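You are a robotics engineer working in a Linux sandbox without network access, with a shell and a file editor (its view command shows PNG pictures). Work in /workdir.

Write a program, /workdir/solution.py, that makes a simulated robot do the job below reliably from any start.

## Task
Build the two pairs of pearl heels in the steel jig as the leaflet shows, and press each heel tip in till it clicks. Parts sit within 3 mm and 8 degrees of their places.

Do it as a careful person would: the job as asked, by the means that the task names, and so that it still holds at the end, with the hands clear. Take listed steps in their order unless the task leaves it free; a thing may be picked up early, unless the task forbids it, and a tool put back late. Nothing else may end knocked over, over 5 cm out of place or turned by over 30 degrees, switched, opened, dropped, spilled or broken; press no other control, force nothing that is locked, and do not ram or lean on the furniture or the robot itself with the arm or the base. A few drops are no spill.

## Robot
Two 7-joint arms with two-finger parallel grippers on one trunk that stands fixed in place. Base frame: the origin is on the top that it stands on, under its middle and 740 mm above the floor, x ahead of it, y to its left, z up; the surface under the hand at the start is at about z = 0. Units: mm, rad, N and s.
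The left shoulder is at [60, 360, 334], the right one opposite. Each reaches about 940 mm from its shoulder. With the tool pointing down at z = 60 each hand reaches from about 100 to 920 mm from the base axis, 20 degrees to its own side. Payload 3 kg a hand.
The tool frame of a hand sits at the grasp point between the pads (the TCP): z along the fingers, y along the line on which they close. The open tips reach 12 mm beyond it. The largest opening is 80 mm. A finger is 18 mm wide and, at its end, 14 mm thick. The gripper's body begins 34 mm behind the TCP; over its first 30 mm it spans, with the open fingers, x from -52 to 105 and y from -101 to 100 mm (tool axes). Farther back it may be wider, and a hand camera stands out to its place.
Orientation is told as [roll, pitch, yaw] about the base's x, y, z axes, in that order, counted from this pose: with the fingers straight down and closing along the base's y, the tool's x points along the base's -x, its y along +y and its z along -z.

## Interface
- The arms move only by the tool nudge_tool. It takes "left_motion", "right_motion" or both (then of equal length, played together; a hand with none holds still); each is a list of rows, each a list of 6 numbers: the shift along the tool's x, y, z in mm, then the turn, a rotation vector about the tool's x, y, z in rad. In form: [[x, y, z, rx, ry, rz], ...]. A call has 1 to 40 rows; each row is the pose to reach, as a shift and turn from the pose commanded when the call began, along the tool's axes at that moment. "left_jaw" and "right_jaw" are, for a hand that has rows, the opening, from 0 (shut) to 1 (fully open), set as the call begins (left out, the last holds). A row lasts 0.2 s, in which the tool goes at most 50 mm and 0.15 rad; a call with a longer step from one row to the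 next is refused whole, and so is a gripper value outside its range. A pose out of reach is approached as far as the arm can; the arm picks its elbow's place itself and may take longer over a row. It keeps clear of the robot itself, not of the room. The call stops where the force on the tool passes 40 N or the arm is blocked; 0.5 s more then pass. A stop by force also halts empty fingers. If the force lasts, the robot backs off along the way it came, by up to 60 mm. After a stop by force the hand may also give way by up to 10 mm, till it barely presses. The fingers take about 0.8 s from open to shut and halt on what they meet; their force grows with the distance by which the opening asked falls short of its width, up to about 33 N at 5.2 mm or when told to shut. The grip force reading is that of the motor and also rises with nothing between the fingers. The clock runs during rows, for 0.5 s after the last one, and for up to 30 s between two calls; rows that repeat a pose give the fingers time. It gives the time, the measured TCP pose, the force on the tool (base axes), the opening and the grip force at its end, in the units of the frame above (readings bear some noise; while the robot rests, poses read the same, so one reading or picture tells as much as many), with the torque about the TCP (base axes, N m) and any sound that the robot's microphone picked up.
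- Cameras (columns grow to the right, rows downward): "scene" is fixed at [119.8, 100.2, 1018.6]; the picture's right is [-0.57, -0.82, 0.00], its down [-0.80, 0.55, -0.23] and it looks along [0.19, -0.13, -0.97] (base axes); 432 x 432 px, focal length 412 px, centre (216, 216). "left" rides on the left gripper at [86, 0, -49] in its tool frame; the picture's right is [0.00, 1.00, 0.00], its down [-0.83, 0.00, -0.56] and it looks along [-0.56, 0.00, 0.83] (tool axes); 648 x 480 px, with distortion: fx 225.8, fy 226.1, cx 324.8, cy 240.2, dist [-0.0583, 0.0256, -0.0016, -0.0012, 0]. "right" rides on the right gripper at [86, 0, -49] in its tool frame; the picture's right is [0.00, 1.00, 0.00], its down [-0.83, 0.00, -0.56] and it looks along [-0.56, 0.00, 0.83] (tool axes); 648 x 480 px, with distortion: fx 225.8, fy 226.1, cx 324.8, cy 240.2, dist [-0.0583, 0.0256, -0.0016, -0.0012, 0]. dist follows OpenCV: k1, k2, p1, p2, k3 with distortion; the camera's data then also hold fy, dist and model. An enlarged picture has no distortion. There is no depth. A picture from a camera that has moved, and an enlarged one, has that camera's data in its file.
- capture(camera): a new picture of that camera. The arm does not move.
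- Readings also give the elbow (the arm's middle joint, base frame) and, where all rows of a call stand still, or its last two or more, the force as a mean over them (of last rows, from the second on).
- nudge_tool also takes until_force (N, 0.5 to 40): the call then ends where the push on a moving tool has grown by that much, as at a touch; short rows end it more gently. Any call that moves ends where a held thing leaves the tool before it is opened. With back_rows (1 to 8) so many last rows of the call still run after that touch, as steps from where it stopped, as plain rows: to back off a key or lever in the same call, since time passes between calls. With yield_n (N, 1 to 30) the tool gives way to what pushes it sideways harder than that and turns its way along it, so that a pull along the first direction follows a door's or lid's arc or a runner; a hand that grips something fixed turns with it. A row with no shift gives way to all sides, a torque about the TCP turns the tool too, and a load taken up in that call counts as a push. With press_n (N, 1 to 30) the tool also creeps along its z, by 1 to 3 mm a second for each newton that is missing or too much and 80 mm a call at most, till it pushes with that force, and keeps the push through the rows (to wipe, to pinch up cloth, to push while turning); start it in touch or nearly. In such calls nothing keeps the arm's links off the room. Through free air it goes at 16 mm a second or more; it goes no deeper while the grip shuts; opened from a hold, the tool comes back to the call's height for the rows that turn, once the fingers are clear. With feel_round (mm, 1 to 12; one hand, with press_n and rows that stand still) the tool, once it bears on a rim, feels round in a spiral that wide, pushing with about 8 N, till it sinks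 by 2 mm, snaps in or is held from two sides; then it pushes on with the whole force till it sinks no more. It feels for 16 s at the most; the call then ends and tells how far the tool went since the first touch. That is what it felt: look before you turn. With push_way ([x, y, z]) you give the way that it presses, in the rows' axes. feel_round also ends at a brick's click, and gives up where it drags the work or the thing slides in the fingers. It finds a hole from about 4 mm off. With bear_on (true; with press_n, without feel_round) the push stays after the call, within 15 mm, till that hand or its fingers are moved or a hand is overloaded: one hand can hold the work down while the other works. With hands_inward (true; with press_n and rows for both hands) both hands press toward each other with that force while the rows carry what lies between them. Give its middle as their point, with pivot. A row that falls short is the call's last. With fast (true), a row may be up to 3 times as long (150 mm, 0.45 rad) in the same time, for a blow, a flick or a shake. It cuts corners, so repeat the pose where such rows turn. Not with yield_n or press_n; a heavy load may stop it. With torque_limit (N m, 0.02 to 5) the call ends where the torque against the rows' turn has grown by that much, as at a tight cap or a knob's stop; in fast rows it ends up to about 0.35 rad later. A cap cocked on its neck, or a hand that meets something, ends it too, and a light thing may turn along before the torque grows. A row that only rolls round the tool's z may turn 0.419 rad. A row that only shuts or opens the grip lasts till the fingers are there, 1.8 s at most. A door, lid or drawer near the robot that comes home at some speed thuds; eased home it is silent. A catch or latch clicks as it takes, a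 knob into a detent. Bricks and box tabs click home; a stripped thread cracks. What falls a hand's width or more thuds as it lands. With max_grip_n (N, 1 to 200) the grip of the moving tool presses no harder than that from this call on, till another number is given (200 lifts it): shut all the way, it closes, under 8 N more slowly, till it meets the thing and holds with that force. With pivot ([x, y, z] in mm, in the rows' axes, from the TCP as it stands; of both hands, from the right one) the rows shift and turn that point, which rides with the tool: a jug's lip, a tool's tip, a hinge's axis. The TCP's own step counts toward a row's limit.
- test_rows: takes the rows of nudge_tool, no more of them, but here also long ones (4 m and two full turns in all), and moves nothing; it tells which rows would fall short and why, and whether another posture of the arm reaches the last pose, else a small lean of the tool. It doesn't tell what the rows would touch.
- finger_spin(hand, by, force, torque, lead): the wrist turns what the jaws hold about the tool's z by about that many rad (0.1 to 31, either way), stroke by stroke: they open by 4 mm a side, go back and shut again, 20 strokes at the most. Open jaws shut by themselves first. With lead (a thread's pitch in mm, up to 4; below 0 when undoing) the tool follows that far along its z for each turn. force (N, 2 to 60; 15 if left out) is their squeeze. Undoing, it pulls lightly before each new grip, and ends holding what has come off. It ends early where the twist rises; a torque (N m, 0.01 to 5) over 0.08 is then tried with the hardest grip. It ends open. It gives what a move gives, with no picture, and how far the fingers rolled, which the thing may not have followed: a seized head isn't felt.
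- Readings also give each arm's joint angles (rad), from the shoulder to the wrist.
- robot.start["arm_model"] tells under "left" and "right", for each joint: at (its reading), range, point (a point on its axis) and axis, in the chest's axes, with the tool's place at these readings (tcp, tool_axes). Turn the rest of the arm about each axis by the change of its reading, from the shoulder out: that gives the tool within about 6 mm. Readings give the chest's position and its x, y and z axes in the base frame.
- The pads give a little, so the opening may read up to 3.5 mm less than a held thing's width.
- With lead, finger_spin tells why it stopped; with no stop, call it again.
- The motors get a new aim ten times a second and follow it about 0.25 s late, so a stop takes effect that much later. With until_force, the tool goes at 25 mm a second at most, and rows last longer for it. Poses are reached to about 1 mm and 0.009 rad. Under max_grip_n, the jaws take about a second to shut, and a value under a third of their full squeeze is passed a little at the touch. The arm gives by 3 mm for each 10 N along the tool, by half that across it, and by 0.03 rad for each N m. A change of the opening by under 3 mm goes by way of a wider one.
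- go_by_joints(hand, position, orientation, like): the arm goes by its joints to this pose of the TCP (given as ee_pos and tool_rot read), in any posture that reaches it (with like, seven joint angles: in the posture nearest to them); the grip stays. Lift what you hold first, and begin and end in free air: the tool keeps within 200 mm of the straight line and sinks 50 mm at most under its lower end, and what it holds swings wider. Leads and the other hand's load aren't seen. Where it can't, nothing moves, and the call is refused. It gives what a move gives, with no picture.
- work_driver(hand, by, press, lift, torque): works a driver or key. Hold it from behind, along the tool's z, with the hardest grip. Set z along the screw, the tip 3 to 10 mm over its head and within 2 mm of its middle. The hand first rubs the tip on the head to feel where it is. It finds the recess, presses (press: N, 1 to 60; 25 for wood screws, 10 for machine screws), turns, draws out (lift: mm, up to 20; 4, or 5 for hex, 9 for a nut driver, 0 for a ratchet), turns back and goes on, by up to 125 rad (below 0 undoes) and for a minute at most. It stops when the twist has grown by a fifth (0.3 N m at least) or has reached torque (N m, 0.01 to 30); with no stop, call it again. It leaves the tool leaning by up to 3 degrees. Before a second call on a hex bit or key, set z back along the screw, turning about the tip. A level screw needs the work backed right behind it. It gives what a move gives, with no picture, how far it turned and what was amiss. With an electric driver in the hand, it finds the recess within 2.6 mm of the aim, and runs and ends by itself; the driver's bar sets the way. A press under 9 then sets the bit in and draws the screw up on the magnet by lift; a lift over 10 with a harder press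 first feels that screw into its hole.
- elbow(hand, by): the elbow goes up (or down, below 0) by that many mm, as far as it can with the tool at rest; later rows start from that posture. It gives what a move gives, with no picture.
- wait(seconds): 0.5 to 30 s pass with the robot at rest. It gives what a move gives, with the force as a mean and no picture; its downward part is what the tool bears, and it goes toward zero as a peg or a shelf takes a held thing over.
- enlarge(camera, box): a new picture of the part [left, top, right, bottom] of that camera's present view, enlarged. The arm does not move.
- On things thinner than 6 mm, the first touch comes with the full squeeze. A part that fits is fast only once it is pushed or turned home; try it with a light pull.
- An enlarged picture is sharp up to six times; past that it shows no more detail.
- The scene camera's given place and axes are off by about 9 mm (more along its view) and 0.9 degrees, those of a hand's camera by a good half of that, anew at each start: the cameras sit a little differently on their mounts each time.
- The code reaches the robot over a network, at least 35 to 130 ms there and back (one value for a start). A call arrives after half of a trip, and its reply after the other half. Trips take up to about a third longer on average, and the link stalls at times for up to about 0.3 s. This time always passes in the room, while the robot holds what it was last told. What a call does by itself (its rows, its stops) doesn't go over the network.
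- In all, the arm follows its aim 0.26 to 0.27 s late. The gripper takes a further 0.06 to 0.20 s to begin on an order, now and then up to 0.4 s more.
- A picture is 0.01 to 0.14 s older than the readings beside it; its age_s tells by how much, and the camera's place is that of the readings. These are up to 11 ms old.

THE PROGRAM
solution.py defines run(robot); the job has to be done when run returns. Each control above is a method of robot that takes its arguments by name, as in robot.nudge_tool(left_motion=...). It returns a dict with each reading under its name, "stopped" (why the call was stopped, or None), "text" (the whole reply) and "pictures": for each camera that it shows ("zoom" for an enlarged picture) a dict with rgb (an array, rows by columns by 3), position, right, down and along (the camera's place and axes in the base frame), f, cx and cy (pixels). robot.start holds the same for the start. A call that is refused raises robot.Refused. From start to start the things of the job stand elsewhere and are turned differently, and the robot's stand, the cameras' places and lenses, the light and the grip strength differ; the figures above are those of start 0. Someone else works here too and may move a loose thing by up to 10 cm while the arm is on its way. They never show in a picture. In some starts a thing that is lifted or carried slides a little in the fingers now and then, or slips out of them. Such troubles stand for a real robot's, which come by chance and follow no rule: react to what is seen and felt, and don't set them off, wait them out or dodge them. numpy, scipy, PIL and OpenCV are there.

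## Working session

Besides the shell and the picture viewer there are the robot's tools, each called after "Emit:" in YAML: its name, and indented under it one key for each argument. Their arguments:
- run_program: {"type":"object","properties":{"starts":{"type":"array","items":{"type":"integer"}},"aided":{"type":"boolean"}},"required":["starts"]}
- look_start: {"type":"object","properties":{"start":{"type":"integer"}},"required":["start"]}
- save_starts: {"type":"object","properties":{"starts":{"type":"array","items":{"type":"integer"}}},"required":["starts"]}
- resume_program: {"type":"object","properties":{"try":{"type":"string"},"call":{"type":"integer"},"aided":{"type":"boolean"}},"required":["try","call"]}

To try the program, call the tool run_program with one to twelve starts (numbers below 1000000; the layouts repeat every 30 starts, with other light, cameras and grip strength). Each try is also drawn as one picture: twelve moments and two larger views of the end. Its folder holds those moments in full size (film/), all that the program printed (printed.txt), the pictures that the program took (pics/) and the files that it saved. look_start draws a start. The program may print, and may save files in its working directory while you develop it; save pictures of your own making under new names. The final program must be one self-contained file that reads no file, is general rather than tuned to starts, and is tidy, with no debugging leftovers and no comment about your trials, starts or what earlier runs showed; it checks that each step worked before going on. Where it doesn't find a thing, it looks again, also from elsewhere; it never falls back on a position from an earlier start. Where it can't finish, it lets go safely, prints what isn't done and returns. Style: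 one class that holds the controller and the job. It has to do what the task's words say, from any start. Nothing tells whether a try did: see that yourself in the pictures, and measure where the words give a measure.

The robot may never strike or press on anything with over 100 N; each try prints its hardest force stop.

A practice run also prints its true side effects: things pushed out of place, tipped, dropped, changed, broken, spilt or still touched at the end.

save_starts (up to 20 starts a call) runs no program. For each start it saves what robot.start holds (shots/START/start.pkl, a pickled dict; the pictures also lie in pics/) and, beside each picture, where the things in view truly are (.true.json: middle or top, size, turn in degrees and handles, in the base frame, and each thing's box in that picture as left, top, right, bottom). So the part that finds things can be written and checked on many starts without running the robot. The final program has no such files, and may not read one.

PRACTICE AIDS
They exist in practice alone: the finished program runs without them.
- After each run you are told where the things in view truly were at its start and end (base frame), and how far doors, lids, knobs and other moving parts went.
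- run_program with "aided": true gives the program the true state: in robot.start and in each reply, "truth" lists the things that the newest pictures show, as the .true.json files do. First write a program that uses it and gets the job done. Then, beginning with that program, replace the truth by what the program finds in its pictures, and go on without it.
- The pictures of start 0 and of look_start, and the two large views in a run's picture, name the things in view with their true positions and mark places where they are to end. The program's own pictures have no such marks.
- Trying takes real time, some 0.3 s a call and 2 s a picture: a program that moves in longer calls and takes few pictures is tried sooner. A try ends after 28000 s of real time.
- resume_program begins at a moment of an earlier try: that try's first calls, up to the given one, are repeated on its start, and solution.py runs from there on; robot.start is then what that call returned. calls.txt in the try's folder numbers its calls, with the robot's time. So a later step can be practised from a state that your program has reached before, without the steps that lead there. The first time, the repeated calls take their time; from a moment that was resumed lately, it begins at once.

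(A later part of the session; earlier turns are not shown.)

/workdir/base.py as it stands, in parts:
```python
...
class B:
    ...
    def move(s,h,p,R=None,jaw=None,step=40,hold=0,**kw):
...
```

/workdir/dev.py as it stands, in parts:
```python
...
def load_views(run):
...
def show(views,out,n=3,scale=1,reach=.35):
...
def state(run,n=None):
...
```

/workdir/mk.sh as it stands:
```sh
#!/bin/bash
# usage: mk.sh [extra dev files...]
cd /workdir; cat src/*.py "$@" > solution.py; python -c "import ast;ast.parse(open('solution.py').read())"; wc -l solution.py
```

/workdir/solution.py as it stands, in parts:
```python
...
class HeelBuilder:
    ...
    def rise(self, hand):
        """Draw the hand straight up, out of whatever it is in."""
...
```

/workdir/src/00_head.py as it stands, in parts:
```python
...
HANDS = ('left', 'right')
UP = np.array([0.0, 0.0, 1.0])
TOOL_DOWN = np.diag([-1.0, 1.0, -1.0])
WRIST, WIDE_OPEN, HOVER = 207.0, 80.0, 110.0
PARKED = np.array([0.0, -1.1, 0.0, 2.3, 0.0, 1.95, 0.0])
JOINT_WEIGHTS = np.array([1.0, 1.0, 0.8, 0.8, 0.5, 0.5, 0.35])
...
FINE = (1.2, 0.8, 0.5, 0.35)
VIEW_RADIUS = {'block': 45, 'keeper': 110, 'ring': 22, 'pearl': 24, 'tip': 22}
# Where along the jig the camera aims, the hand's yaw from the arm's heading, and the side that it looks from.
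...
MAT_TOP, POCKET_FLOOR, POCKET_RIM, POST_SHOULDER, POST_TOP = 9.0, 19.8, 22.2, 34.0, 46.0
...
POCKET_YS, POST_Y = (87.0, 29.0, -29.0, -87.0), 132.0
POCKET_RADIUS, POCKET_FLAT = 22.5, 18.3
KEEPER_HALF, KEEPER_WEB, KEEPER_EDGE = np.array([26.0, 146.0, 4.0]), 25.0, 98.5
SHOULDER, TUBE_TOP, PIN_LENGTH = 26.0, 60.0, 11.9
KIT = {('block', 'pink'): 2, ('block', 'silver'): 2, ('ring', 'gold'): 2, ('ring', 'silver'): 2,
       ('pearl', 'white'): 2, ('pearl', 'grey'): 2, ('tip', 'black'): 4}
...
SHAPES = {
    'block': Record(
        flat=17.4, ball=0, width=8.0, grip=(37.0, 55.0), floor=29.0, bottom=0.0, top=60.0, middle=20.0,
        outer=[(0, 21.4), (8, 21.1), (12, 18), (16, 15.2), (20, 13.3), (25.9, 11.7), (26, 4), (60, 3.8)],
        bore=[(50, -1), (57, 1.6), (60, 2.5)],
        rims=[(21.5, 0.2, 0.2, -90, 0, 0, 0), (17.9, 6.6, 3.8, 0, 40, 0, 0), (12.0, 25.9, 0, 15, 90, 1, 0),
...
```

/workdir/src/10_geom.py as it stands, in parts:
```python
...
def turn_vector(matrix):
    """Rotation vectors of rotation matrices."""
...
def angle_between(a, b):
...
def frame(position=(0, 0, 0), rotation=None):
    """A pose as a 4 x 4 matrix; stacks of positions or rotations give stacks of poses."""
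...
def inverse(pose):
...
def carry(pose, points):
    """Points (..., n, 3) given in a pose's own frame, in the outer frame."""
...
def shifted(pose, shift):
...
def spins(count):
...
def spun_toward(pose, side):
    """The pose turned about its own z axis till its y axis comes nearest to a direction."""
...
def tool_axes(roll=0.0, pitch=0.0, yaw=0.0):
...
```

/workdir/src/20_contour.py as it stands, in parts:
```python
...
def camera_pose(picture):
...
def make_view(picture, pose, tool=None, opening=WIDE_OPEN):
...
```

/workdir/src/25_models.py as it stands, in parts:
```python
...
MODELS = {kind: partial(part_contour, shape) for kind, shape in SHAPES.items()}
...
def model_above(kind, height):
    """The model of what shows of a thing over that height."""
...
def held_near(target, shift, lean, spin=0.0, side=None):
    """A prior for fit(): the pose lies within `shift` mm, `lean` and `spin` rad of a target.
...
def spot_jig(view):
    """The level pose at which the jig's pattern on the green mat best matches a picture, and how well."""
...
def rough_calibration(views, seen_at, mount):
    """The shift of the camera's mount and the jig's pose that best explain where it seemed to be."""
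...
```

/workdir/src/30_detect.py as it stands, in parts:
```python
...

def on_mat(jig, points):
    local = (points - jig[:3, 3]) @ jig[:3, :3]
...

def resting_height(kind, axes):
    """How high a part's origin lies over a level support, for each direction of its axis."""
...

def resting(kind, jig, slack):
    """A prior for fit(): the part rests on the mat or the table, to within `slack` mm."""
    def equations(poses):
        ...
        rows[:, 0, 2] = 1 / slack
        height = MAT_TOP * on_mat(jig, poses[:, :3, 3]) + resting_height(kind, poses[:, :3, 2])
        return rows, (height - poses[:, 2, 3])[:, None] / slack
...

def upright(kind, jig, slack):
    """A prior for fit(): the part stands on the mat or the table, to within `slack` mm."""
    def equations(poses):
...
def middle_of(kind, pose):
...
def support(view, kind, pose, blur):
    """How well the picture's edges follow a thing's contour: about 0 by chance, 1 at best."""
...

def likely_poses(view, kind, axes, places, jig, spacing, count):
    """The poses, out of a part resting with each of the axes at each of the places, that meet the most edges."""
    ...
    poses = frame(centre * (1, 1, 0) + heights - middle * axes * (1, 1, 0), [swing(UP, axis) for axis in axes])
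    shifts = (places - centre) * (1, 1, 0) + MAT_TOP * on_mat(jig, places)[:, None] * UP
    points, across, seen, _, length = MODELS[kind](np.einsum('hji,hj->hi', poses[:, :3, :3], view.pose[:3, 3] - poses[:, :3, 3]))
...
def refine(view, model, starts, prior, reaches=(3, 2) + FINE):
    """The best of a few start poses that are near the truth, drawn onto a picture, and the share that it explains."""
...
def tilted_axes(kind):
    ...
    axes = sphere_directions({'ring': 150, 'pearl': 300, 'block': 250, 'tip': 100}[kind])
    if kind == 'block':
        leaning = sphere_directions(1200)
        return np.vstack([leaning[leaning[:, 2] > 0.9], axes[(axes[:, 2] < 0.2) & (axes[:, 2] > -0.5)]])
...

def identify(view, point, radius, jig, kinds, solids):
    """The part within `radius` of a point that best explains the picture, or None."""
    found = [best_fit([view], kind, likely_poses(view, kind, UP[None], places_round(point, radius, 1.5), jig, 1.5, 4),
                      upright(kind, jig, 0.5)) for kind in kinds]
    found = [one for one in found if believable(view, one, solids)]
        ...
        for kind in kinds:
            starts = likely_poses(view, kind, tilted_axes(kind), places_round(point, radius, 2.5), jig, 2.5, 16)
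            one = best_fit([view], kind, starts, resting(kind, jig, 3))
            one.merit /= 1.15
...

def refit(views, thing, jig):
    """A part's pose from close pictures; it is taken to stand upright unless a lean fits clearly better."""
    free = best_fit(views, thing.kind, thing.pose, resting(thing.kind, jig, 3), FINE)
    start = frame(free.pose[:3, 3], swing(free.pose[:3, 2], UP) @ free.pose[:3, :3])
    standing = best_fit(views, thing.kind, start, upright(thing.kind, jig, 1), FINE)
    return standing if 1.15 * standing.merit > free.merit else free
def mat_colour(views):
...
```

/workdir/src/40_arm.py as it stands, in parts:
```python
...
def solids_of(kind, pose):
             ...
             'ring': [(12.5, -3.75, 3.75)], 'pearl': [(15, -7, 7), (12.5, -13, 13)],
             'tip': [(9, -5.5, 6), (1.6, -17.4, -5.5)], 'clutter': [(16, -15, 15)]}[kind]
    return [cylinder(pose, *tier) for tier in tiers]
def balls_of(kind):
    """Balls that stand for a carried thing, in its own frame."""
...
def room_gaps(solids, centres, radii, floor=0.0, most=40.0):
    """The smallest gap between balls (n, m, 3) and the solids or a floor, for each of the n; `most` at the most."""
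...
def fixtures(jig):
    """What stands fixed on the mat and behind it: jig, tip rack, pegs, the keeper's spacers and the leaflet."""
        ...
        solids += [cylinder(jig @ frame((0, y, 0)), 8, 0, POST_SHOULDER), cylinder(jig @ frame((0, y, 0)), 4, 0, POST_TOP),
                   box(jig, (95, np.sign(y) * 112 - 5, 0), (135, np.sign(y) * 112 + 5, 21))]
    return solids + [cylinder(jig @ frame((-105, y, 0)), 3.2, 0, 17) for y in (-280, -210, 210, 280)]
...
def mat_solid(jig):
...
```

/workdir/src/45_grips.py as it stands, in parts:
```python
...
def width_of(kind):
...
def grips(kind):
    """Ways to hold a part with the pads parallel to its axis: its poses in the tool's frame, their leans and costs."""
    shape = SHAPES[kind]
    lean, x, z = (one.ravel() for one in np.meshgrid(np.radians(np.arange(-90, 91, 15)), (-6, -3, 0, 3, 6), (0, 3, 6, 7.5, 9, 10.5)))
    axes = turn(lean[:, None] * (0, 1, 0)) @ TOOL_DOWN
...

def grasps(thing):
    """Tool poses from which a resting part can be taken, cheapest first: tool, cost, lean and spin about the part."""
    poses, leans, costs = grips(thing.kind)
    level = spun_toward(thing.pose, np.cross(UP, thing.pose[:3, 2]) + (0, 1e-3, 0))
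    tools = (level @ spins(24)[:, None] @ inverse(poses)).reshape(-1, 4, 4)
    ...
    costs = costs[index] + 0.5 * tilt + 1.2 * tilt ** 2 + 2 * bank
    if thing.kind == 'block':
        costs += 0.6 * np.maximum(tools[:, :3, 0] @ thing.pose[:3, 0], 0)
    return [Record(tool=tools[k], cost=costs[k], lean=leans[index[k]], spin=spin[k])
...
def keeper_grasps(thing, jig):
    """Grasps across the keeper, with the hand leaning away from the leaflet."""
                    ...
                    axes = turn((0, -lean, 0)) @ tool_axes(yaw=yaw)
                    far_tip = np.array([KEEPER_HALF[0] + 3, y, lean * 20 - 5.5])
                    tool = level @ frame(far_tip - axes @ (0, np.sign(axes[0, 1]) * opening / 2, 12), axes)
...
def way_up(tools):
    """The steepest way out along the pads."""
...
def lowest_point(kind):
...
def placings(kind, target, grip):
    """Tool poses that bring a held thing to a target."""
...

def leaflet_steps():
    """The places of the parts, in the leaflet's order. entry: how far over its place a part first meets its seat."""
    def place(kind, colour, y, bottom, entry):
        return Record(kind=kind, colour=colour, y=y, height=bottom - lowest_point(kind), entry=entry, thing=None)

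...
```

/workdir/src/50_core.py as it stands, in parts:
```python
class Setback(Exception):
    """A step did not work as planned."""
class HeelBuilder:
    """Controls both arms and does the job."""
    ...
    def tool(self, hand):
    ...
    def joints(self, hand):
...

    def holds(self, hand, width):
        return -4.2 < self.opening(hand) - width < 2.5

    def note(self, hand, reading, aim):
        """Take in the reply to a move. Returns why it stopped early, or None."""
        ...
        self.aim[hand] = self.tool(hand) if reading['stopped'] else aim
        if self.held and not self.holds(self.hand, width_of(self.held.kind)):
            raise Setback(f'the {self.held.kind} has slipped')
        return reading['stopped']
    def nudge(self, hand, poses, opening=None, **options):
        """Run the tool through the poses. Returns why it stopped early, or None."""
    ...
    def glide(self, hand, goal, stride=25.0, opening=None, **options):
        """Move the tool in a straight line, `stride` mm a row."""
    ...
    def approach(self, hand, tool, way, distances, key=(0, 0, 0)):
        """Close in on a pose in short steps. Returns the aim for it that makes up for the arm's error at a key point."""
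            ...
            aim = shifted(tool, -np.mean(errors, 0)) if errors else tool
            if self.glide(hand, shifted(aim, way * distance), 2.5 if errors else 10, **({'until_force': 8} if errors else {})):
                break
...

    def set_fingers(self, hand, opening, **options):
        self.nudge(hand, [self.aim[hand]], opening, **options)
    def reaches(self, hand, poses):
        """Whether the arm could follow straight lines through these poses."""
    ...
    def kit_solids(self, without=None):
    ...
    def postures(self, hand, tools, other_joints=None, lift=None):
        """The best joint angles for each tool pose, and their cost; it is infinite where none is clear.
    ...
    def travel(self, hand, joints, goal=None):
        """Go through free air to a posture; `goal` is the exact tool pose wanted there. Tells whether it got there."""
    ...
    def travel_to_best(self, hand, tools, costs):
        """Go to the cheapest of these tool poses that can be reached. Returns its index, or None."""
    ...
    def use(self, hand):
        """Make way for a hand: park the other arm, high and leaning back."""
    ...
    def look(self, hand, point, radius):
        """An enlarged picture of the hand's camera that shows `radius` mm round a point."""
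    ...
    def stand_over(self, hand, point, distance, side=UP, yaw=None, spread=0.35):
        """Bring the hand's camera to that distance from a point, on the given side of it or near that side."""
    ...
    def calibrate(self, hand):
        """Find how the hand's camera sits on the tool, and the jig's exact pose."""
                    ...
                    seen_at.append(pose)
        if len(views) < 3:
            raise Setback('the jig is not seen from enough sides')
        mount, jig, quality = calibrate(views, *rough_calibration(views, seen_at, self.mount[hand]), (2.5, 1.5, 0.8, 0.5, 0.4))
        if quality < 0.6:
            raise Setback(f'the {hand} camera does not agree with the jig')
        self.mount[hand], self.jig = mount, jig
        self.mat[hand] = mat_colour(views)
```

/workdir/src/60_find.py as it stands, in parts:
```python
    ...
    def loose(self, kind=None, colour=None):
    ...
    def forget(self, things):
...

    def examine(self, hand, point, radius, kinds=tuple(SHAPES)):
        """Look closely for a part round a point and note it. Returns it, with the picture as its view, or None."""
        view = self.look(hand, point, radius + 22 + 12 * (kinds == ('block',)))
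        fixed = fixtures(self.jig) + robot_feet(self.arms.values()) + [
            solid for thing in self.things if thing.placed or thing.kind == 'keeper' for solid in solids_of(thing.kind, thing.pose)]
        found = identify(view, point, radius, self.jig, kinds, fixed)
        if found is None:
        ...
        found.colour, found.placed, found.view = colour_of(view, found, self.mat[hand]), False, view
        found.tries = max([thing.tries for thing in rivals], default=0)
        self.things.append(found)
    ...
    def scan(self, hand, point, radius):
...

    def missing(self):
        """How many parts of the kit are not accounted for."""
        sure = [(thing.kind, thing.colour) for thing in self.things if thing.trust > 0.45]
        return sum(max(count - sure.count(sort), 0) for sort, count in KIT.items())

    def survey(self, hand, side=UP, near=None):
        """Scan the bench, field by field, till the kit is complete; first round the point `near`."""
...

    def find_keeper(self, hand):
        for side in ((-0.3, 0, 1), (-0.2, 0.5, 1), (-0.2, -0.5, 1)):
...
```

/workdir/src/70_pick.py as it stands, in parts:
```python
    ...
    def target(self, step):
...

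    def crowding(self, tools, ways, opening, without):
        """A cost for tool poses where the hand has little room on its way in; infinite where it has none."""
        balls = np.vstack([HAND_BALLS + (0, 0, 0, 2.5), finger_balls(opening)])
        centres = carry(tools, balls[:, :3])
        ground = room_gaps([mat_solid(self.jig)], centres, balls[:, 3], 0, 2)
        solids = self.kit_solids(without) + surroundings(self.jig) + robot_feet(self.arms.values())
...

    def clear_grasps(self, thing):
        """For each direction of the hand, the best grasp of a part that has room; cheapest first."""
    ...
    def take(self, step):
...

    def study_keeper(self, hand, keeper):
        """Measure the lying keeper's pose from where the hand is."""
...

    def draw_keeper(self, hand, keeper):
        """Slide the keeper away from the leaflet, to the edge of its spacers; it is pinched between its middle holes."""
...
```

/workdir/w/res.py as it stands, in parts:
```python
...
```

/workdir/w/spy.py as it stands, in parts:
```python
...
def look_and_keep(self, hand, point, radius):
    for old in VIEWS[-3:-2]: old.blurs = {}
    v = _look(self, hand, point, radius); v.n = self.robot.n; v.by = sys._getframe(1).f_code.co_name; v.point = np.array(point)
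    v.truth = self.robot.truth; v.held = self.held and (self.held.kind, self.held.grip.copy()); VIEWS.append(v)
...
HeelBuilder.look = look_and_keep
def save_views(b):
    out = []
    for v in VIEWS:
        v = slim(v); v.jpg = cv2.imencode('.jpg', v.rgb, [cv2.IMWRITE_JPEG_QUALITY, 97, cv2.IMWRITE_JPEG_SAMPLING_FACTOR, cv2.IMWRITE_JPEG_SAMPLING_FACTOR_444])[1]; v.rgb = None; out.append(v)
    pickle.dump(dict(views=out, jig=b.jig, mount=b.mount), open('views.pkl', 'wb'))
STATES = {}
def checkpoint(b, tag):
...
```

View /workdir/v/a.png

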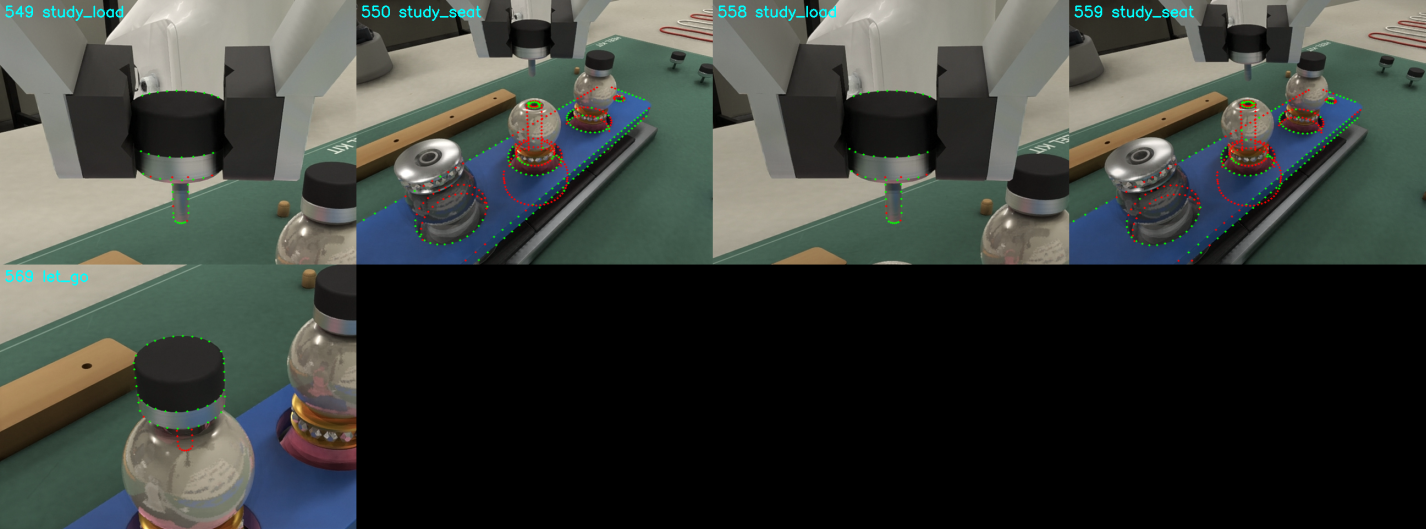

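```bash
cd /workdir && cat > w/e4.py <<'E'
def probe(b, step, n, spread, seat, depth):
    hand, thing = b.hand, b.held
    for studied in (False, True):
        plan = b.best_placing(hand, step, thing, thing.grip, b.joints(hand)); b.hover(hand, plan)
        if not studied: b.study_load(hand)
    def tool_for(target):
        side = (plan.tool @ thing.grip)[:3, 1]
        if step.kind == 'block': return target @ inverse(thing.grip)
        return spun_toward(target, side) @ inverse(thing.grip)
    rng = np.random.default_rng(1)
    for k in range(n):
        if k % 4 == 0 or step.kind == 'tip':
            b.glide(hand, shifted(tool_for(b.target(step)), UP * (step.entry + 12)), 6)
            b.study_load(hand); target = seat(); tool = tool_for(target)
        key = carry(thing.grip, UP[None] * lowest_point(thing.kind))[0]
        off = np.r_[rng.uniform(-spread, spread, 2), 0]
        b.glide(hand, shifted(tool, off + UP * (step.entry + 2.5)), 3)
        before = (b.tool(hand) - tool)[:3] @ np.r_[key, 1]
        b.glide(hand, shifted(tool, off + UP * (step.entry - depth)), 1, until_force=3)
        after = (b.tool(hand) - tool)[:3] @ np.r_[key, 1]
        log('PROBE', step.kind, before, after - UP * step.entry, bool(b.reading['stopped']), b.reading[hand + '_contact_force'], 'yaw', turn_vector(b.tool(hand)[:3, :3] @ tool[:3, :3].T) * 1000)
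        if step.kind == 'tip':
            v = b.look(hand, target[:3, 3] - UP * 5, 15); v.by = 'probe'
        b.glide(hand, shifted(b.aim[hand], UP * 6), 2)
def run(robot):
    b = builder(robot)
    try:
        step = b.steps[1]
        b.take(step); checkpoint(b, 'taken')
        probe(b, step, 32, 1.3, lambda: b.study_seat(b.hand, step), 2.8)
        b.put(step); checkpoint(b, 'put')
        step = b.steps[13]
        b.take(step); checkpoint(b, 'taken')
        def seat():
            view = b.look(b.hand, b.jig[:3, 3] + b.jig[:3, 1] * step.y + UP * 60, 45)
            block = b.steps[0].thing.pose
            pose, share = refine(view, model_above('block', 20), block, held_near(block, (1, 1, 1), 0.02, 0.001), (2,) + FINE)
            view.fits = [('block', pose)]
            d = (pose - block)[:3] @ (0, 0, 60, 1); log('mouth', d, share)
            return shifted(b.target(step), d)
        probe(b, step, 28, 1.3, seat, 3)
    except Exception:
        checkpoint(b, 'end'); log(traceback.format_exc()); print(traceback.format_exc()[-200:])
    save_views(b)
E
./mk.sh w/spy.py w/e4.py && ./py w/res.py 010_start0 100
```

```text
1865 solution.py
```

Emit:
resume_program:
  try: "010_start0"
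  call: 100

```text
start 0: the program ran to its end; ended at 573 s after 370 calls; force stops 0; side effects: hl tip3 is still touched; picture: runs/016_start0/film.png
truly, at the start (base frame, mm): keeper plate middle [466.0, 4.0, 25.0], turned -90.0 degrees; pink heel block middle [182.0, 105.0, 39.0], turned -4.0 degrees; gold crystal ring middle [456.0, -176.0, 13.0], turned -65.0 degrees; white pearl middle [460.0, 362.0, 22.0], turned -112.0 degrees; pink heel block middle [316.0, -363.0, 39.0], turned -67.0 degrees; gold crystal ring middle [233.0, 319.0, 13.0], turned -46.0 degrees; white pearl middle [249.0, 136.0, 22.0], turned -73.0 degrees; silver heel block middle [270.0, -279.0, 43.0], turned -47.0 degrees; silver crystal ring middle [138.0, -12.0, 4.0], turned 174.0 degrees; grey pearl middle [372.0, -314.0, 22.0], turned 0.0 degrees; silver heel block middle [190.0, 285.0, 39.0], turned -3.0 degrees; silver crystal ring middle [411.0, -43.0, 13.0], turned -114.0 degrees; grey pearl middle [489.0, 272.0, 22.0], turned -122.0 degrees; heel tip middle [336.0, 327.0, 21.0], turned -26.0 degrees; heel tip middle [380.0, 307.0, 21.0], turned 134.0 degrees; heel tip middle [161.0, -210.0, 12.0], turned 9.0 degrees
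truly, at the end (base frame, mm): keeper plate middle [466.0, 4.0, 25.0], turned -90.0 degrees; pink heel block middle [353.0, 33.0, 49.0], turned -90.0 degrees; gold crystal ring middle [456.0, -176.0, 13.0], turned -65.0 degrees; white pearl middle [460.0, 362.0, 22.0], turned -112.0 degrees; pink heel block middle [350.0, 90.0, 59.0], turned -90.0 degrees; gold crystal ring middle [233.0, 319.0, 13.0], turned -46.0 degrees; white pearl middle [249.0, 136.0, 22.0], turned -73.0 degrees; silver heel block middle [270.0, -277.0, 43.0], turned -47.0 degrees; silver crystal ring middle [138.0, -12.0, 4.0], turned 174.0 degrees; grey pearl middle [372.0, -314.0, 22.0], turned 0.0 degrees; silver heel block middle [190.0, 285.0, 39.0], turned -3.0 degrees; silver crystal ring middle [411.0, -43.0, 13.0], turned -114.0 degrees; grey pearl middle [489.0, 272.0, 22.0], turned -122.0 degrees; heel tip middle [161.0, -210.0, 12.0], turned 9.0 degrees; heel tip middle [349.0, 90.0, 97.0], turned 59.0 degrees; heel jig middle [346.0, 4.0, 28.0], turned -90.0 degrees
```

```bash
cd /workdir && grep -E "^(PROBE|base|Trace|<run)" runs/016_start0/log.txt | cut -c1-120 | sed 's/PROBE //'; grep mouth runs/016_start0/log.txt | cut -c7-26 | tr '\n' ' '
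```

```text
base jig share 0.59 [-0.12 -0.25 -0.43]
block [-0.14  0.82  4.41] [ 0.16  0.82 -0.39] True [0.7, 0.1, -0.6] yaw [-3.23  0.33 -0.53]
block [-0.64  1.22  6.11] [-0.76  1.28  1.32] True [-0.4, 0.5, 0.1] yaw [ 4.1  -3.32 -0.52]
block [-0.34  0.02  3.81] [-0.34 -0.08  0.91] True [-0.3, -0.1, 0.5] yaw [-3.23  0.33 -0.53]
block [ 0.26 -0.38  4.91] [ 0.47 -0.56  0.61] True [-1.0, 0.1, 1.0] yaw [-2.8   2.02 -0.55]
base jig share 0.63 [-0.07 -0.22 -0.18]
block [ 1.4  -0.65  4.49] [ 0.8  -1.45  0.69] True [-0.3, 0.0, 0.9] yaw [1.24 1.73 2.49]
block [-0.4  -0.65  4.79] [ 0.3   0.05 -2.61] False [0.4, 0.0, -0.3] yaw [1.24 1.73 2.49]
block [-1.1   0.85  4.29] [-0.7   0.25  0.89] True [0.1, 0.2, 0.9] yaw [1.24 1.73 2.49]
block [-1.49  1.25  4.49] [-0.69  0.65  0.69] True [1.0, 0.1, 0.2] yaw [ 1.25  1.73 -5.51]
base jig share 0.63 [ 0.14 -0.25 -0.09]
block [-0.97  0.88  4.96] [-0.87  0.38  0.96] True [0.2, -0.4, -0.4] yaw [ 2.82 -9.77 -1.47]
block [-0.81 -0.84  5.26] [-0.81 -0.74  0.96] True [-0.1, 0.5, 0.2] yaw [ 0.3   3.14 -0.55]
block [ 0.08 -0.15  4.66] [ 0.78 -0.35  0.66] True [-0.2, 0.7, -0.7] yaw [0.28 3.14 7.45]
block [-0.03  1.44  4.86] [-0.03  0.64  0.26] True [-0.2, 0.2, 0.5] yaw [-0.05  1.43 -1.54]
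base jig share 0.61 [-0.32 -0.13 -0.18]
block [1.55 1.91 5.05] [1.04 0.76 0.54] True [-0.1, -0.8, -0.4] yaw [-3.6  -2.71 -1.33]
block [ 1.64 -0.21  4.65] [ 0.23 -0.31  0.15] True [0.1, 0.2, 0.0] yaw [-2.94 -4.61 -1.31]
block [-0.61  1.56  5.55] [-0.3   2.48  1.25] True [0.4, -0.8, 0.2] yaw [ 2.79  4.05 -0.92]
block [-1.3  -1.32  4.45] [-0.61 -1.64  0.65] True [-0.6, 0.5, 0.1] yaw [ 2.46  2.34 -1.9 ]
base jig share 0.62 [-0.26 -0.13 -0.06]
block [0.51 0.48 4.62] [ 0.71  0.58 -2.88] True [0.3, -0.4, 0.1] yaw [-1.3  -1.89  5.77]
block [-0.18  0.98  5.22] [ 0.72  0.68 -2.58] False [-0.8, -0.2, 0.3] yaw [-1.31 -1.89 -3.23]
block [-1.88  0.58  5.52] [-1.58  0.48  0.92] True [-0.1, 0.2, 0.0] yaw [-1.31 -1.89 -3.23]
block [-0.17 -1.01  4.92] [-0.08 -1.12  0.52] True [0.3, 0.9, -0.6] yaw [-1.31 -1.89 -3.23]
base jig share 0.62 [-0.15  0.13 -0.42]
block [0.38 0.85 4.48] [ 0.67  0.18 -2.82] True [0.4, -0.3, 0.1] yaw [ 2.4   3.51 -0.58]
block [-0.73  0.18  4.68] [-0.47  0.39  0.98] True [-0.1, 0.1, 0.5] yaw [ 2.52  4.37 -0.09]
block [ 1.73 -0.07  4.67] [ 1.33 -0.67  0.57] True [0.0, 0.4, -0.3] yaw [-2.62 -3.73  8.  ]
block [0.32 0.83 5.17] [ 0.23 -0.03 -1.83] True [0.5, 0.3, 0.2] yaw [-1.88 -5.58 -0.98]
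base jig share 0.58 [ 0.23 -0.32  0.02]
block [-0.35  2.07  5.89] [-0.53  1.63  0.59] True [-0.6, -0.1, 1.2] yaw [0.56 1.91 3.9 ]
block [-0.49  1.52  5.4 ] [ 0.29  0.59 -1.51] True [1.1, -0.2, -0.2] yaw [-0.17  3.77 -6.12]
block [-0.85  1.8   4.29] [-0.75  1.3   0.89] True [-0.7, -0.3, 1.2] yaw [1.92 4.35 3.38]
block [-2.48 -0.56  5.59] [-1.58 -0.76  1.09] True [-0.2, 0.4, 0.3] yaw [-3.15 -2.83 -7.06]
base jig share 0.57 [-0.12 -0.06 -0.49]
block [1.35 1.09 3.47] [1.13 0.84 0.77] True [-0.6, 0.0, 0.2] yaw [ 5.39 -1.66  7.24]
block [ 1.65 -0.38  5.57] [0.56 0.02 0.27] True [-0.4, 0.0, 0.1] yaw [-1.08  4.18 -2.8 ]
block [-0.48 -2.22  4.76] [ 0.01 -1.63  1.46] True [1.0, -0.7, 0.1] yaw [-5.97 -4.98 -0.21]
block [0.36 1.14 3.58] [0.65 0.84 0.28] True [-0.2, -0.2, 0.2] yaw [ 7.38 -1.86  0.24]
base jig share 0.58 [-0.06 -0.52 -0.04]
tip [ 0.2   1.3  13.89] [ 0.4   1.3  -0.81] True [0.0, -0.3, 1.0] yaw [3.04 3.05 2.38]
tip [-1.38  0.25 14.33] [-1.18  0.75 -0.87] True [-0.6, 0.1, 0.7] yaw [-3.57 -2.81 -6.62]
tip [-0.66 -0.05 14.51] [-0.46  1.25 -0.89] True [0.1, 1.1, 0.7] yaw [-2.78 -3.68  2.39]
tip [ 0.35 -0.98 13.42] [ 1.25 -0.58 -2.48] False [-0.1, -0.1, 1.6] yaw [2.52 4.56 3.39]
tip [ 0.65 -1.67 14.13] [ 0.45 -1.87  0.23] True [-0.7, -1.0, -0.3] yaw [-0.09  7.86  3.39]
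tip [ 0.06 -0.22 14.52] [ 0.76 -0.32  0.12] True [-0.7, 0.1, 0.0] yaw [ 4.24 -0.47  2.49]
tip [-0.95  0.11 15.37] [-1.55  0.21  0.57] True [-0.2, 0.1, 0.4] yaw [ 0.64 -4.23 -5.46]
tip [ 0.56  1.15 15.16] [ 0.86  0.75 -0.14] True [-0.2, -0.2, -0.5] yaw [-3.03  1.69  2.41]
tip [-1.54 -0.98 14.92] [-2.44 -1.48  0.32] True [1.2, -0.2, -0.1] yaw [ 4.61 -3.01  3.56]
tip [ 0.05  1.12 14.68] [-0.15  0.62 -0.12] True [0.6, 0.0, 0.0] yaw [-2.66  2.42 -5.59]
tip [ 0.56 -1.06 14.62] [ 0.26 -0.36 -0.28] True [0.5, 0.4, 0.3] yaw [ 0.69 -1.86  2.55]
tip [-0.57  1.13 14.01] [ 0.43  1.23 -1.09] True [-0.1, 0.3, 0.2] yaw [-1.28  1.97  2.53]
tip [ 0.9  -0.3  14.43] [ 0.8  -0.2  -0.17] True [-0.6, 0.7, -0.1] yaw [-2.46 -2.04 -5.52]
tip [-0.01  0.27 13.73] [-0.51  0.47 -2.87] False [-0.1, -0.2, -1.0] yaw [2.23 2.13 3.42]
tip [-0.88  1.62 14.09] [-0.63  2.73 -2.51] False [-0.1, -0.5, -0.2] yaw [-2.98 -0.01  3.39]
tip [ 0.58 -0.15 13.42] [ 0.08 -1.05  0.02] True [0.6, 0.0, 0.2] yaw [2.9  5.91 2.4 ]
tip [ 1.11  1.03 15.  ] [ 0.81  1.13 -2.4 ] False [0.7, 0.2, -0.4] yaw [-2.97 -1.87  2.4 ]
tip [ 0.46  2.33 14.26] [ 1.06  1.73 -2.84] False [0.1, -0.5, -0.2] yaw [-2.58 -2.41  2.41]
tip [-0.14  0.42 13.83] [-1.11  0.49 -2.76] False [0.6, -0.3, 1.6] yaw [-3.78 -1.77  2.38]
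tip [ 0.14 -0.26 14.55] [-0.36 -1.36 -2.65] False [0.2, -0.7, -1.0] yaw [-2.42 -3.01  2.42]
tip [ 0.07  1.27 14.52] [0.47 1.07 0.02] True [0.1, -0.1, 0.8] yaw [-2.75 -5.5   2.43]
tip [ 0.16 -0.62 14.72] [ 0.36 -0.22 -0.28] True [0.5, 0.2, -0.3] yaw [ 3.27 -0.85 -5.56]
tip [ 0.23  0.87 14.59] [ 0.73 -0.23 -3.21] False [0.0, 0.2, -0.1] yaw [ 0.09 -3.09  2.44]
tip [ 0.19  0.33 14.74] [ 0.39  0.43 -0.16] True [0.5, 0.1, 0.5] yaw [1.77 1.23 3.42]
tip [-0.86  1.01 13.44] [-0.76  0.91  0.14] True [0.1, 0.2, 0.2] yaw [1.15 1.71 3.42]
tip [-0.33  0.7  15.07] [ 0.17  1.1  -0.03] True [-0.5, 0.0, 0.3] yaw [-3.27 -3.   -6.59]
tip [-0.89  0.45 13.8 ] [-0.99  0.48 -0.1 ] True [0.1, 0.0, 0.4] yaw [-2.57 -0.23  3.4 ]
tip [-1.66 -0.92 13.98] [-0.36 -0.49 -0.32] True [1.1, -0.2, 0.5] yaw [-1.85 -0.13  2.41]
[ 0.07 -0.01 -0.24]  [ 0.14 -0.09 -0.14]  [ 0.39 -0.03 -0.06]  [ 0.38  0.21 -0.27]  [-0.92 -1.17 -0.03]  [-0.9  -0.81 -0.02]  [-0.61 -0.45 -0.08]  [ 0.05 -0.15  0.04]  [-0.87 -0.87 -0.1 ]  [0.31 0.24 0.1 ] 0.1 [-0.53 -1.17  0.08]  [-0.05 -0.99  0.27]  [-0.3  -1.09  0.16]  [-0.09 -0.09  0.04]  [ 0.1  -0.14  0.19]  [-0.12  0.5  -0.09]  [-0.22 -0.04 -0.05]  [-0.49 -0.05 -0.11]  [ 0.15  0.2  -0.02]  [0.46 1.03 0.02] 0.1 [0.68 0.95 0.05] 0.1 [ 0.13  0.28 -0.01]  [0.48 0.48 0.1 ] 0.1 [0.12 0.19 0.13] 0.1 [-0.51 -0.39  0.06]  [-0.61 -0.23 -0.  ]  [ 0.01 -0.46  0.17]  [-0.79 -0.62 -0.03]  
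```

```bash
cd /workdir && export OMP_NUM_THREADS=1; cat > w/a.py <<'E'
from dev import *
d=load_views('016_start0'); V=[v for v in d['views'] if v.by in('probe','seat')]
show(V[:8]+V[26:30],'v/a.png',4,.55)
E
./py w/a.py; grep mouth runs/016_start0/log.txt | head -4
```

```text
mouth [ 0.07 -0.01 -0.24] 0.707487507763739
mouth [ 0.14 -0.09 -0.14] 0.7254112818084087
mouth [ 0.39 -0.03 -0.06] 0.7350073095576165
mouth [ 0.38  0.21 -0.27] 0.7300882768862085
```

View /workdir/v/a.png

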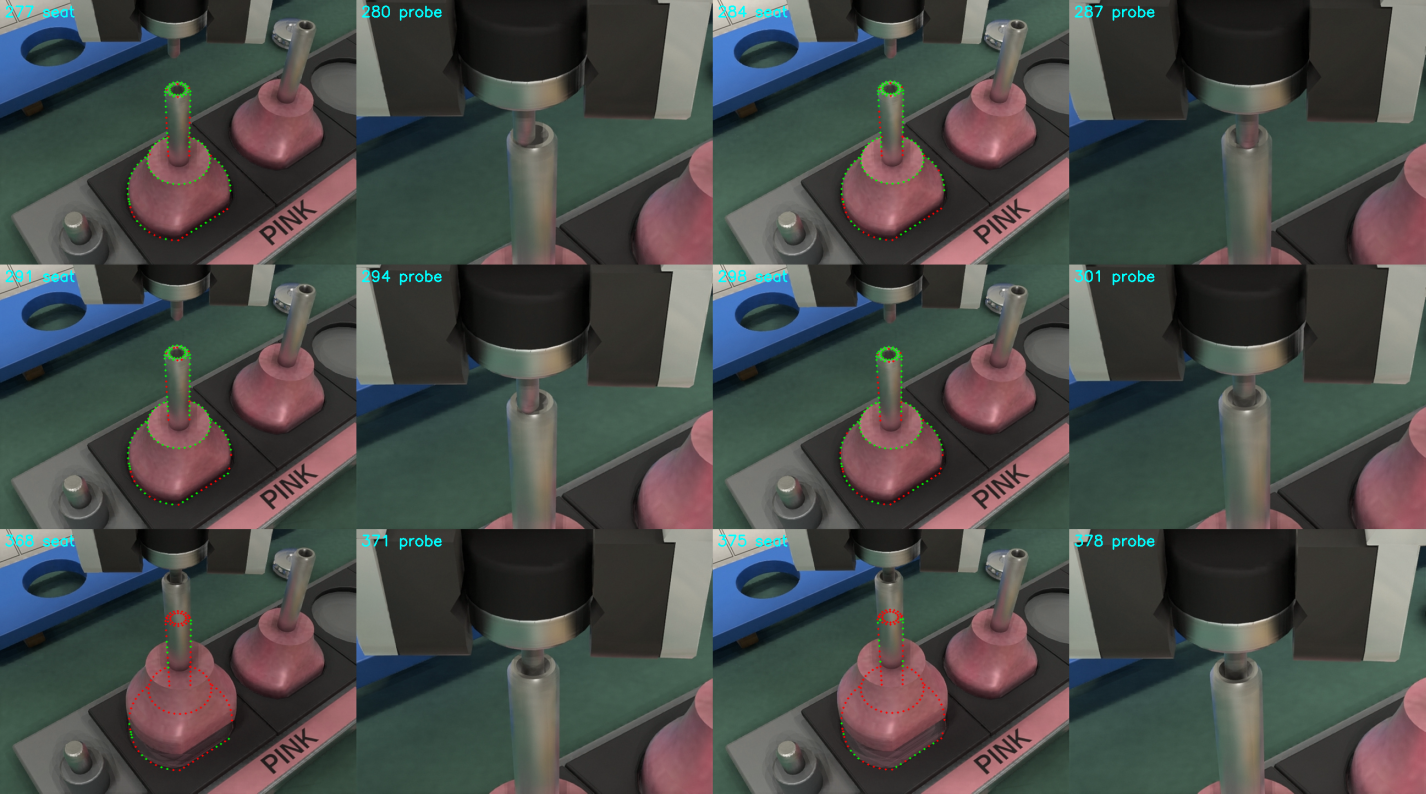

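```bash
cd /workdir && export OMP_NUM_THREADS=1; ./py w/show.py 015_start0 225 520 0.5 let_go
```

```text
(no output)
```

View /workdir/v/a.png

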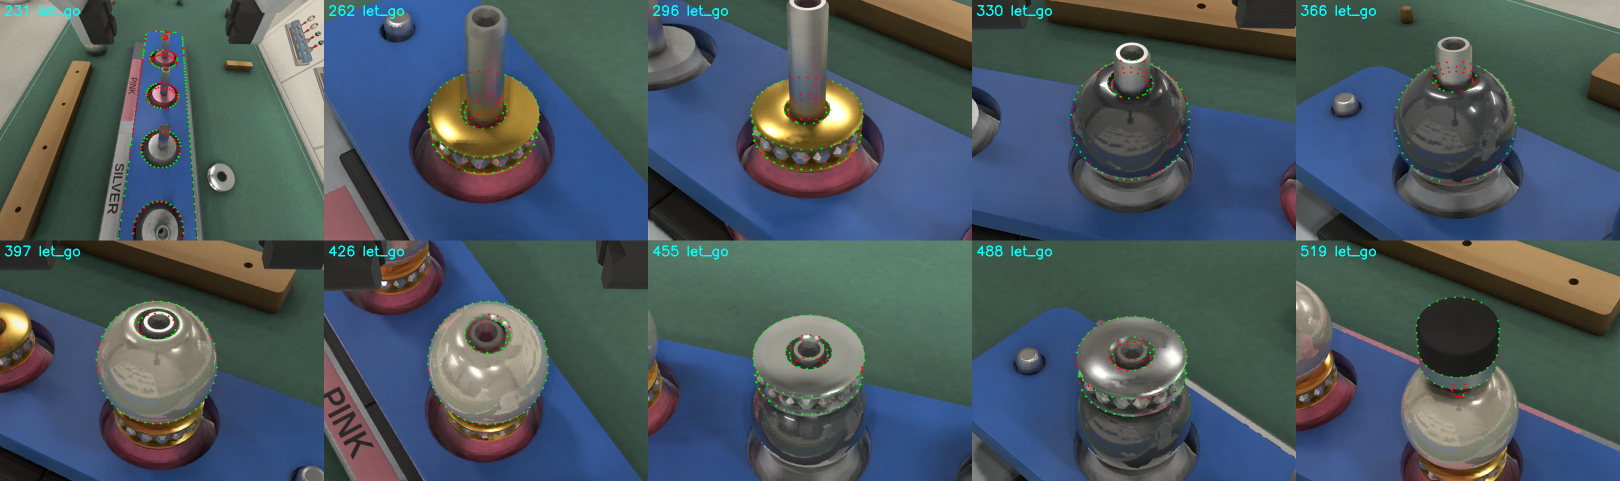

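```bash
cd /workdir && python - <<'E'
p='src/30_detect.py'; s=open(p).read()
a=s.index('def on_mat'); b=s.index('def resting_height')
s=s[:a]+'''def ground_height(supports, points):
    """The height of the table, or of the highest of these level boxes, under each point."""
    heights = np.zeros(len(points))
    for solid in supports:
        inside = (abs((points - solid.pose[:3, 3]) @ solid.pose[:3, :2]) < solid.half[:2]).all(1)
        heights = np.maximum(heights, inside * (solid.pose[2, 3] + solid.half[2]))
    return heights


'''+s[b:]
s=s.replace("def resting(kind, jig, slack):","def resting(kind, supports, slack):").replace("def upright(kind, jig, slack):","def upright(kind, supports, slack):")
s=s.replace("the part rests on the mat or the table","the part rests on the supports").replace("the part stands on the mat or the table","the part stands on the supports")
s=s.replace("MAT_TOP * on_mat(jig, poses[:, :3, 3])","ground_height(supports, poses[:, :3, 3])")
s=s.replace("def likely_poses(view, kind, axes, places, jig, spacing, count):","def likely_poses(view, kind, axes, places, supports, spacing, count):")
s=s.replace("MAT_TOP * on_mat(jig, places)[:, None] * UP","ground_height(supports, places)[:, None] * UP")
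s=s.replace("def identify(view, point, radius, jig, kinds, solids):","def identify(view, point, radius, kinds, supports, solids):")
s=s.replace("1.5), jig, 1.5, 4)","1.5), supports, 1.5, 4)").replace("upright(kind, jig, 0.5)","upright(kind, supports, 0.5)")
s=s.replace("2.5), jig, 2.5, 16)","2.5), supports, 2.5, 16)").replace("resting(kind, jig, 3)","resting(kind, supports, 3)")
s=s.replace("def refit(views, thing, jig):","def refit(views, thing):").replace("resting(thing.kind, jig, 3)","resting(thing.kind, thing.supports, 3)").replace("upright(thing.kind, jig, 1)","upright(thing.kind, thing.supports, 1)")
assert 'on_mat' not in s
open(p,'w').write(s)

p='src/45_grips.py'; s=open(p).read()
s=s.replace("np.radians(np.arange(-90, 91, 15))","np.radians(np.arange(-180, 180, 15))")
s=s.replace('''def grasps(thing):
    """Tool poses from which a resting part can be taken, cheapest first: tool, cost, lean and spin about the part."""
    poses, leans, costs = grips(thing.kind)
    level = spun_toward(thing.pose, np.cross(UP, thing.pose[:3, 2]) + (0, 1e-3, 0))''','''def grasps(kind, pose):
    """Tool poses from which a resting part can be taken, cheapest first: tool, cost, lean and spin about the part."""
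    poses, leans, costs = grips(kind)
    level = spun_toward(pose, np.cross(UP, pose[:3, 2]) + (0, 1e-3, 0))''')
s=s.replace('''    if thing.kind == 'block':
        costs += 0.6 * np.maximum(tools[:, :3, 0] @ thing.pose[:3, 0], 0)''','''    if kind == 'block':
        costs += 0.6 * np.maximum(tools[:, :3, 0] @ pose[:3, 0], 0)''')
s=s.replace('''                    far_tip = np.array([KEEPER_HALF[0] + 3, y, lean * 20 - 5.5])''','''                    far_tip = np.array([KEEPER_HALF[0] + 3, y, max(lean * 20 - 5.5, MAT_TOP + 2 + lean * 80 - level[2, 3])])''')
s=s.replace('''def leaflet_steps():''','''def resting_tools(kind, grip):
    """Tool poses that set a held part down over the origin, upright if the hand can lean so far, or else lying."""
    pitches = np.radians(np.arange(-60, 61, 2))
    rises = np.array([tool_axes(pitch=pitch)[2] @ grip[:3, 2] for pitch in pitches])
    if kind in ('ring', 'pearl'):
        costs = np.arccos(np.minimum(abs(rises), 1))
    else:
        costs = np.where(rises > 0.999, np.arccos(np.minimum(rises, 1)), 1 + abs(rises + 0.3 * (kind == 'block')))
    axes = tool_axes(pitch=pitches[np.argmin(costs + 0.2 * abs(pitches))])
    part = frame(rotation=axes) @ grip
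    height = resting_height(kind, part[None, :3, 2])[0]
    return spins(12) @ frame(UP * height - middle_of(kind, part) * (1, 1, 0) - UP * part[2, 3], axes)


def leaflet_steps():''')
open(p,'w').write(s)

p='src/50_core.py'; s=open(p).read()
s=s.replace('''    def holds(self, hand, width):
        return -4.2 < self.opening(hand) - width < 2.5

''','')
s=s.replace('''        if self.held and not self.holds(self.hand, width_of(self.held.kind)):
            raise Setback(f'the {self.held.kind} has slipped')''','''        if self.held and abs(self.opening(self.hand) - self.held.width) > 3:
            self.held.width, self.held.grip_known = self.opening(self.hand), False
            raise Setback(f'the {self.held.kind} has slipped')''')
s=s.replace('''            if self.glide(hand, shifted(aim, way * distance), 2.5 if errors else 10, **({'until_force': 8} if errors else {})):''','''            if self.glide(hand, shifted(aim, way * distance), 2.5 if errors else 5, until_force=8):''')
open(p,'w').write(s)

p='src/60_find.py'; s=open(p).read()
s=s.replace('''    def examine(self, hand, point, radius, kinds=tuple(SHAPES)):
        """Look closely for a part round a point and note it. Returns it, with the picture as its view, or None."""
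''','''    def examine(self, hand, point, radius, kinds=tuple(SHAPES), supports=None):
        """Look closely for a part round a point and note it. Returns it, with the picture as its view, or None."""
        supports = supports or [mat_solid(self.jig)]
''')
s=s.replace("identify(view, point, radius, self.jig, kinds, fixed)","identify(view, point, radius, kinds, supports, fixed)")
s=s.replace("        found.tries = max(","        found.supports, found.tries = supports, max(")
a=s.index('    def missing'); b=s.index('    def survey')
s=s[:a]+'''    def missing(self):
        """The kinds and colours of which the kit has more than are accounted for."""
        sure = [(thing.kind, thing.colour) for thing in self.things if thing.trust > SURE]
        return [sort for sort, count in KIT.items() if sure.count(sort) < count]

'''+s[b:]
s=s.replace('''    def find_keeper(self, hand):''','''    def search_tops(self, hand, side):
        """Look for missing parts on top of the jig, the keeper and the rack, where a scan takes no notice of them."""
        base, nest, rack = fixtures(self.jig)[:3]
        keepers = [solids_of('keeper', thing.pose)[0] for thing in self.things if thing.kind == 'keeper']
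        for top in [base, rack] + [solids_of('keeper', thing.pose)[0] for thing in self.loose('keeper')]:
            supports = [mat_solid(self.jig), base, nest, rack] + keepers
            if self.missing() and self.stand_over(hand, top.pose[:3, 3], 300, side):
                ys = np.linspace(20 - top.half[1], top.half[1] - 20, int(top.half[1] / 24))
                for point in carry(top.pose, np.outer(ys, (0, 1, 0))):
                    kinds = tuple({kind for kind, _ in self.missing()})
                    point[2] = ground_height(supports, point[None])[0] + 8
                    found = kinds and self.examine(hand, point, np.hypot(top.half[0], 26), kinds, supports)
                    if found and found.trust < SURE:
                        self.forget([found])

    def take_stock(self, near=None):
        """Look over the bench till the kit is complete, if need be from several sides and with both hands."""
        hands = sorted(self.mat, key=lambda hand: hand != self.hand)
        for count, side in enumerate(SURVEY_SIDES):
            if not self.missing():
                return
            if count:
                self.forget([thing for kind, _ in self.missing() for thing in self.loose(kind)])
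            self.use(hands[count % len(hands)])
            self.survey(self.hand, side, near)
            self.search_tops(self.hand, side)

    def find_keeper(self, hand):''')
open(p,'w').write(s)

p='src/00_head.py'; s=open(p).read()
s=s.replace("VIEW_RADIUS =","SURE, ATTEMPTS, PECKS = 0.44, 8, 16\nSURVEY_SIDES = ((0, 0, 1), (-0.1, 0, 1), (-0.3, 0.5, 1), (-0.3, -0.5, 1))\nVIEW_RADIUS =")
open(p,'w').write(s)

p='src/70_pick.py'; s=open(p).read()
a=s.index('    def clear_grasps'); b=s.index('    def study_keeper')
s=s[:a]+'''    def clear_grasps(self, thing, anyhow=False):
        """For each direction of the hand, the best grasp of a part that has room; cheapest first.

        anyhow: the grasp need not suit the part's place, so a pearl may be held by any two sides.
        """
        if thing.kind == 'keeper':
            plans = keeper_grasps(thing, self.jig)
            for plan in plans:
                plan.cost += self.crowding(plan.tool[None], way_up(plan.tool), plan.opening, thing)[0]
            return sorted([plan for plan in plans if np.isfinite(plan.cost)], key=lambda plan: plan.cost)
        waiting, best = grasps(thing.kind, frame(thing.pose[:3, 3]) if anyhow and thing.kind == 'pearl' else thing.pose), {}
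        while waiting:
            batch, waiting = waiting[:150], waiting[150:]
            tools = np.array([plan.tool for plan in batch])
            roomy, tight = (self.crowding(tools, way_up(tools), width_of(thing.kind) + play, thing) for play in (14, 6))
            for plan, wide, narrow in zip(batch, roomy, tight + 0.7):
                plan.cost, plan.opening = plan.cost + min(wide, narrow), width_of(thing.kind) + (14 if wide <= narrow else 6)
                if np.isfinite(plan.cost):
                    best[plan.lean, plan.spin] = min(best.get((plan.lean, plan.spin), plan), plan, key=lambda one: one.cost)
            waiting = [plan for plan in waiting if plan.cost + 0.2 < getattr(best.get((plan.lean, plan.spin)), 'cost', np.inf)]
        return sorted(best.values(), key=lambda plan: plan.cost)

    def best_grasp(self, hand, step, thing, plans):
        """Out of these grasps, the best for a hand that is to do the step, if one is given; None where none will do."""
        best, placing_costs = Record(cost=np.inf), {}
        for first in range(0, len(plans), 48):
            batch = plans[first:first + 48]
            if batch[0].cost + 0.6 > best.cost:
                break
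            tools = np.array([plan.tool for plan in batch])
            joints, effort = self.postures(hand, tools, PARKED, way_up(tools) * HOVER)
            costs = [plan.cost for plan in batch] + effort + 0.2 * np.linalg.norm((joints - self.joints(hand)) * JOINT_WEIGHTS, axis=1)
            for k in np.argsort(costs)[:12]:
                plan = batch[k]
                key = plan.lean, plan.spin if thing.kind in ('block', 'keeper') else 0
                if costs[k] < best.cost - 0.1 and key not in placing_costs:
                    placing_costs[key] = self.best_placing(hand, step, thing, inverse(plan.tool) @ thing.pose).cost if step else 0
                if costs[k] + placing_costs.get(key, np.inf) < best.cost:
                    best = Record(hand=hand, thing=thing, tool=plan.tool, hover=shifted(plan.tool, way_up(plan.tool) * HOVER),
                                  opening=plan.opening, joints=joints[k], cost=costs[k] + placing_costs[key])
        return best if np.isfinite(best.cost) else None

    def hover(self, hand, plan):
        """Bring the tool over a planned pose."""
        if abs(plan.joints - self.joints(hand)).max() < 0.35:
            arrived = self.glide(hand, plan.hover) is None
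        else:
            arrived = self.travel(hand, plan.joints, plan.hover)
        if not arrived:
            raise Setback(f'the {hand} hand did not get there')

    def choose_grasp(self, things, step):
        """The best grasp of any of these things, preferring the hand that is at work."""
        plans = []
        choices = [(thing, self.clear_grasps(thing, step is None)) for thing in things]
        for hand in sorted(self.mat, key=lambda one: one != self.hand):
            for thing, clear in choices:
                extra = 1.0 * (hand != self.hand) + 20 * max(0.5 - thing.trust, 0) + 1.5 * thing.tries
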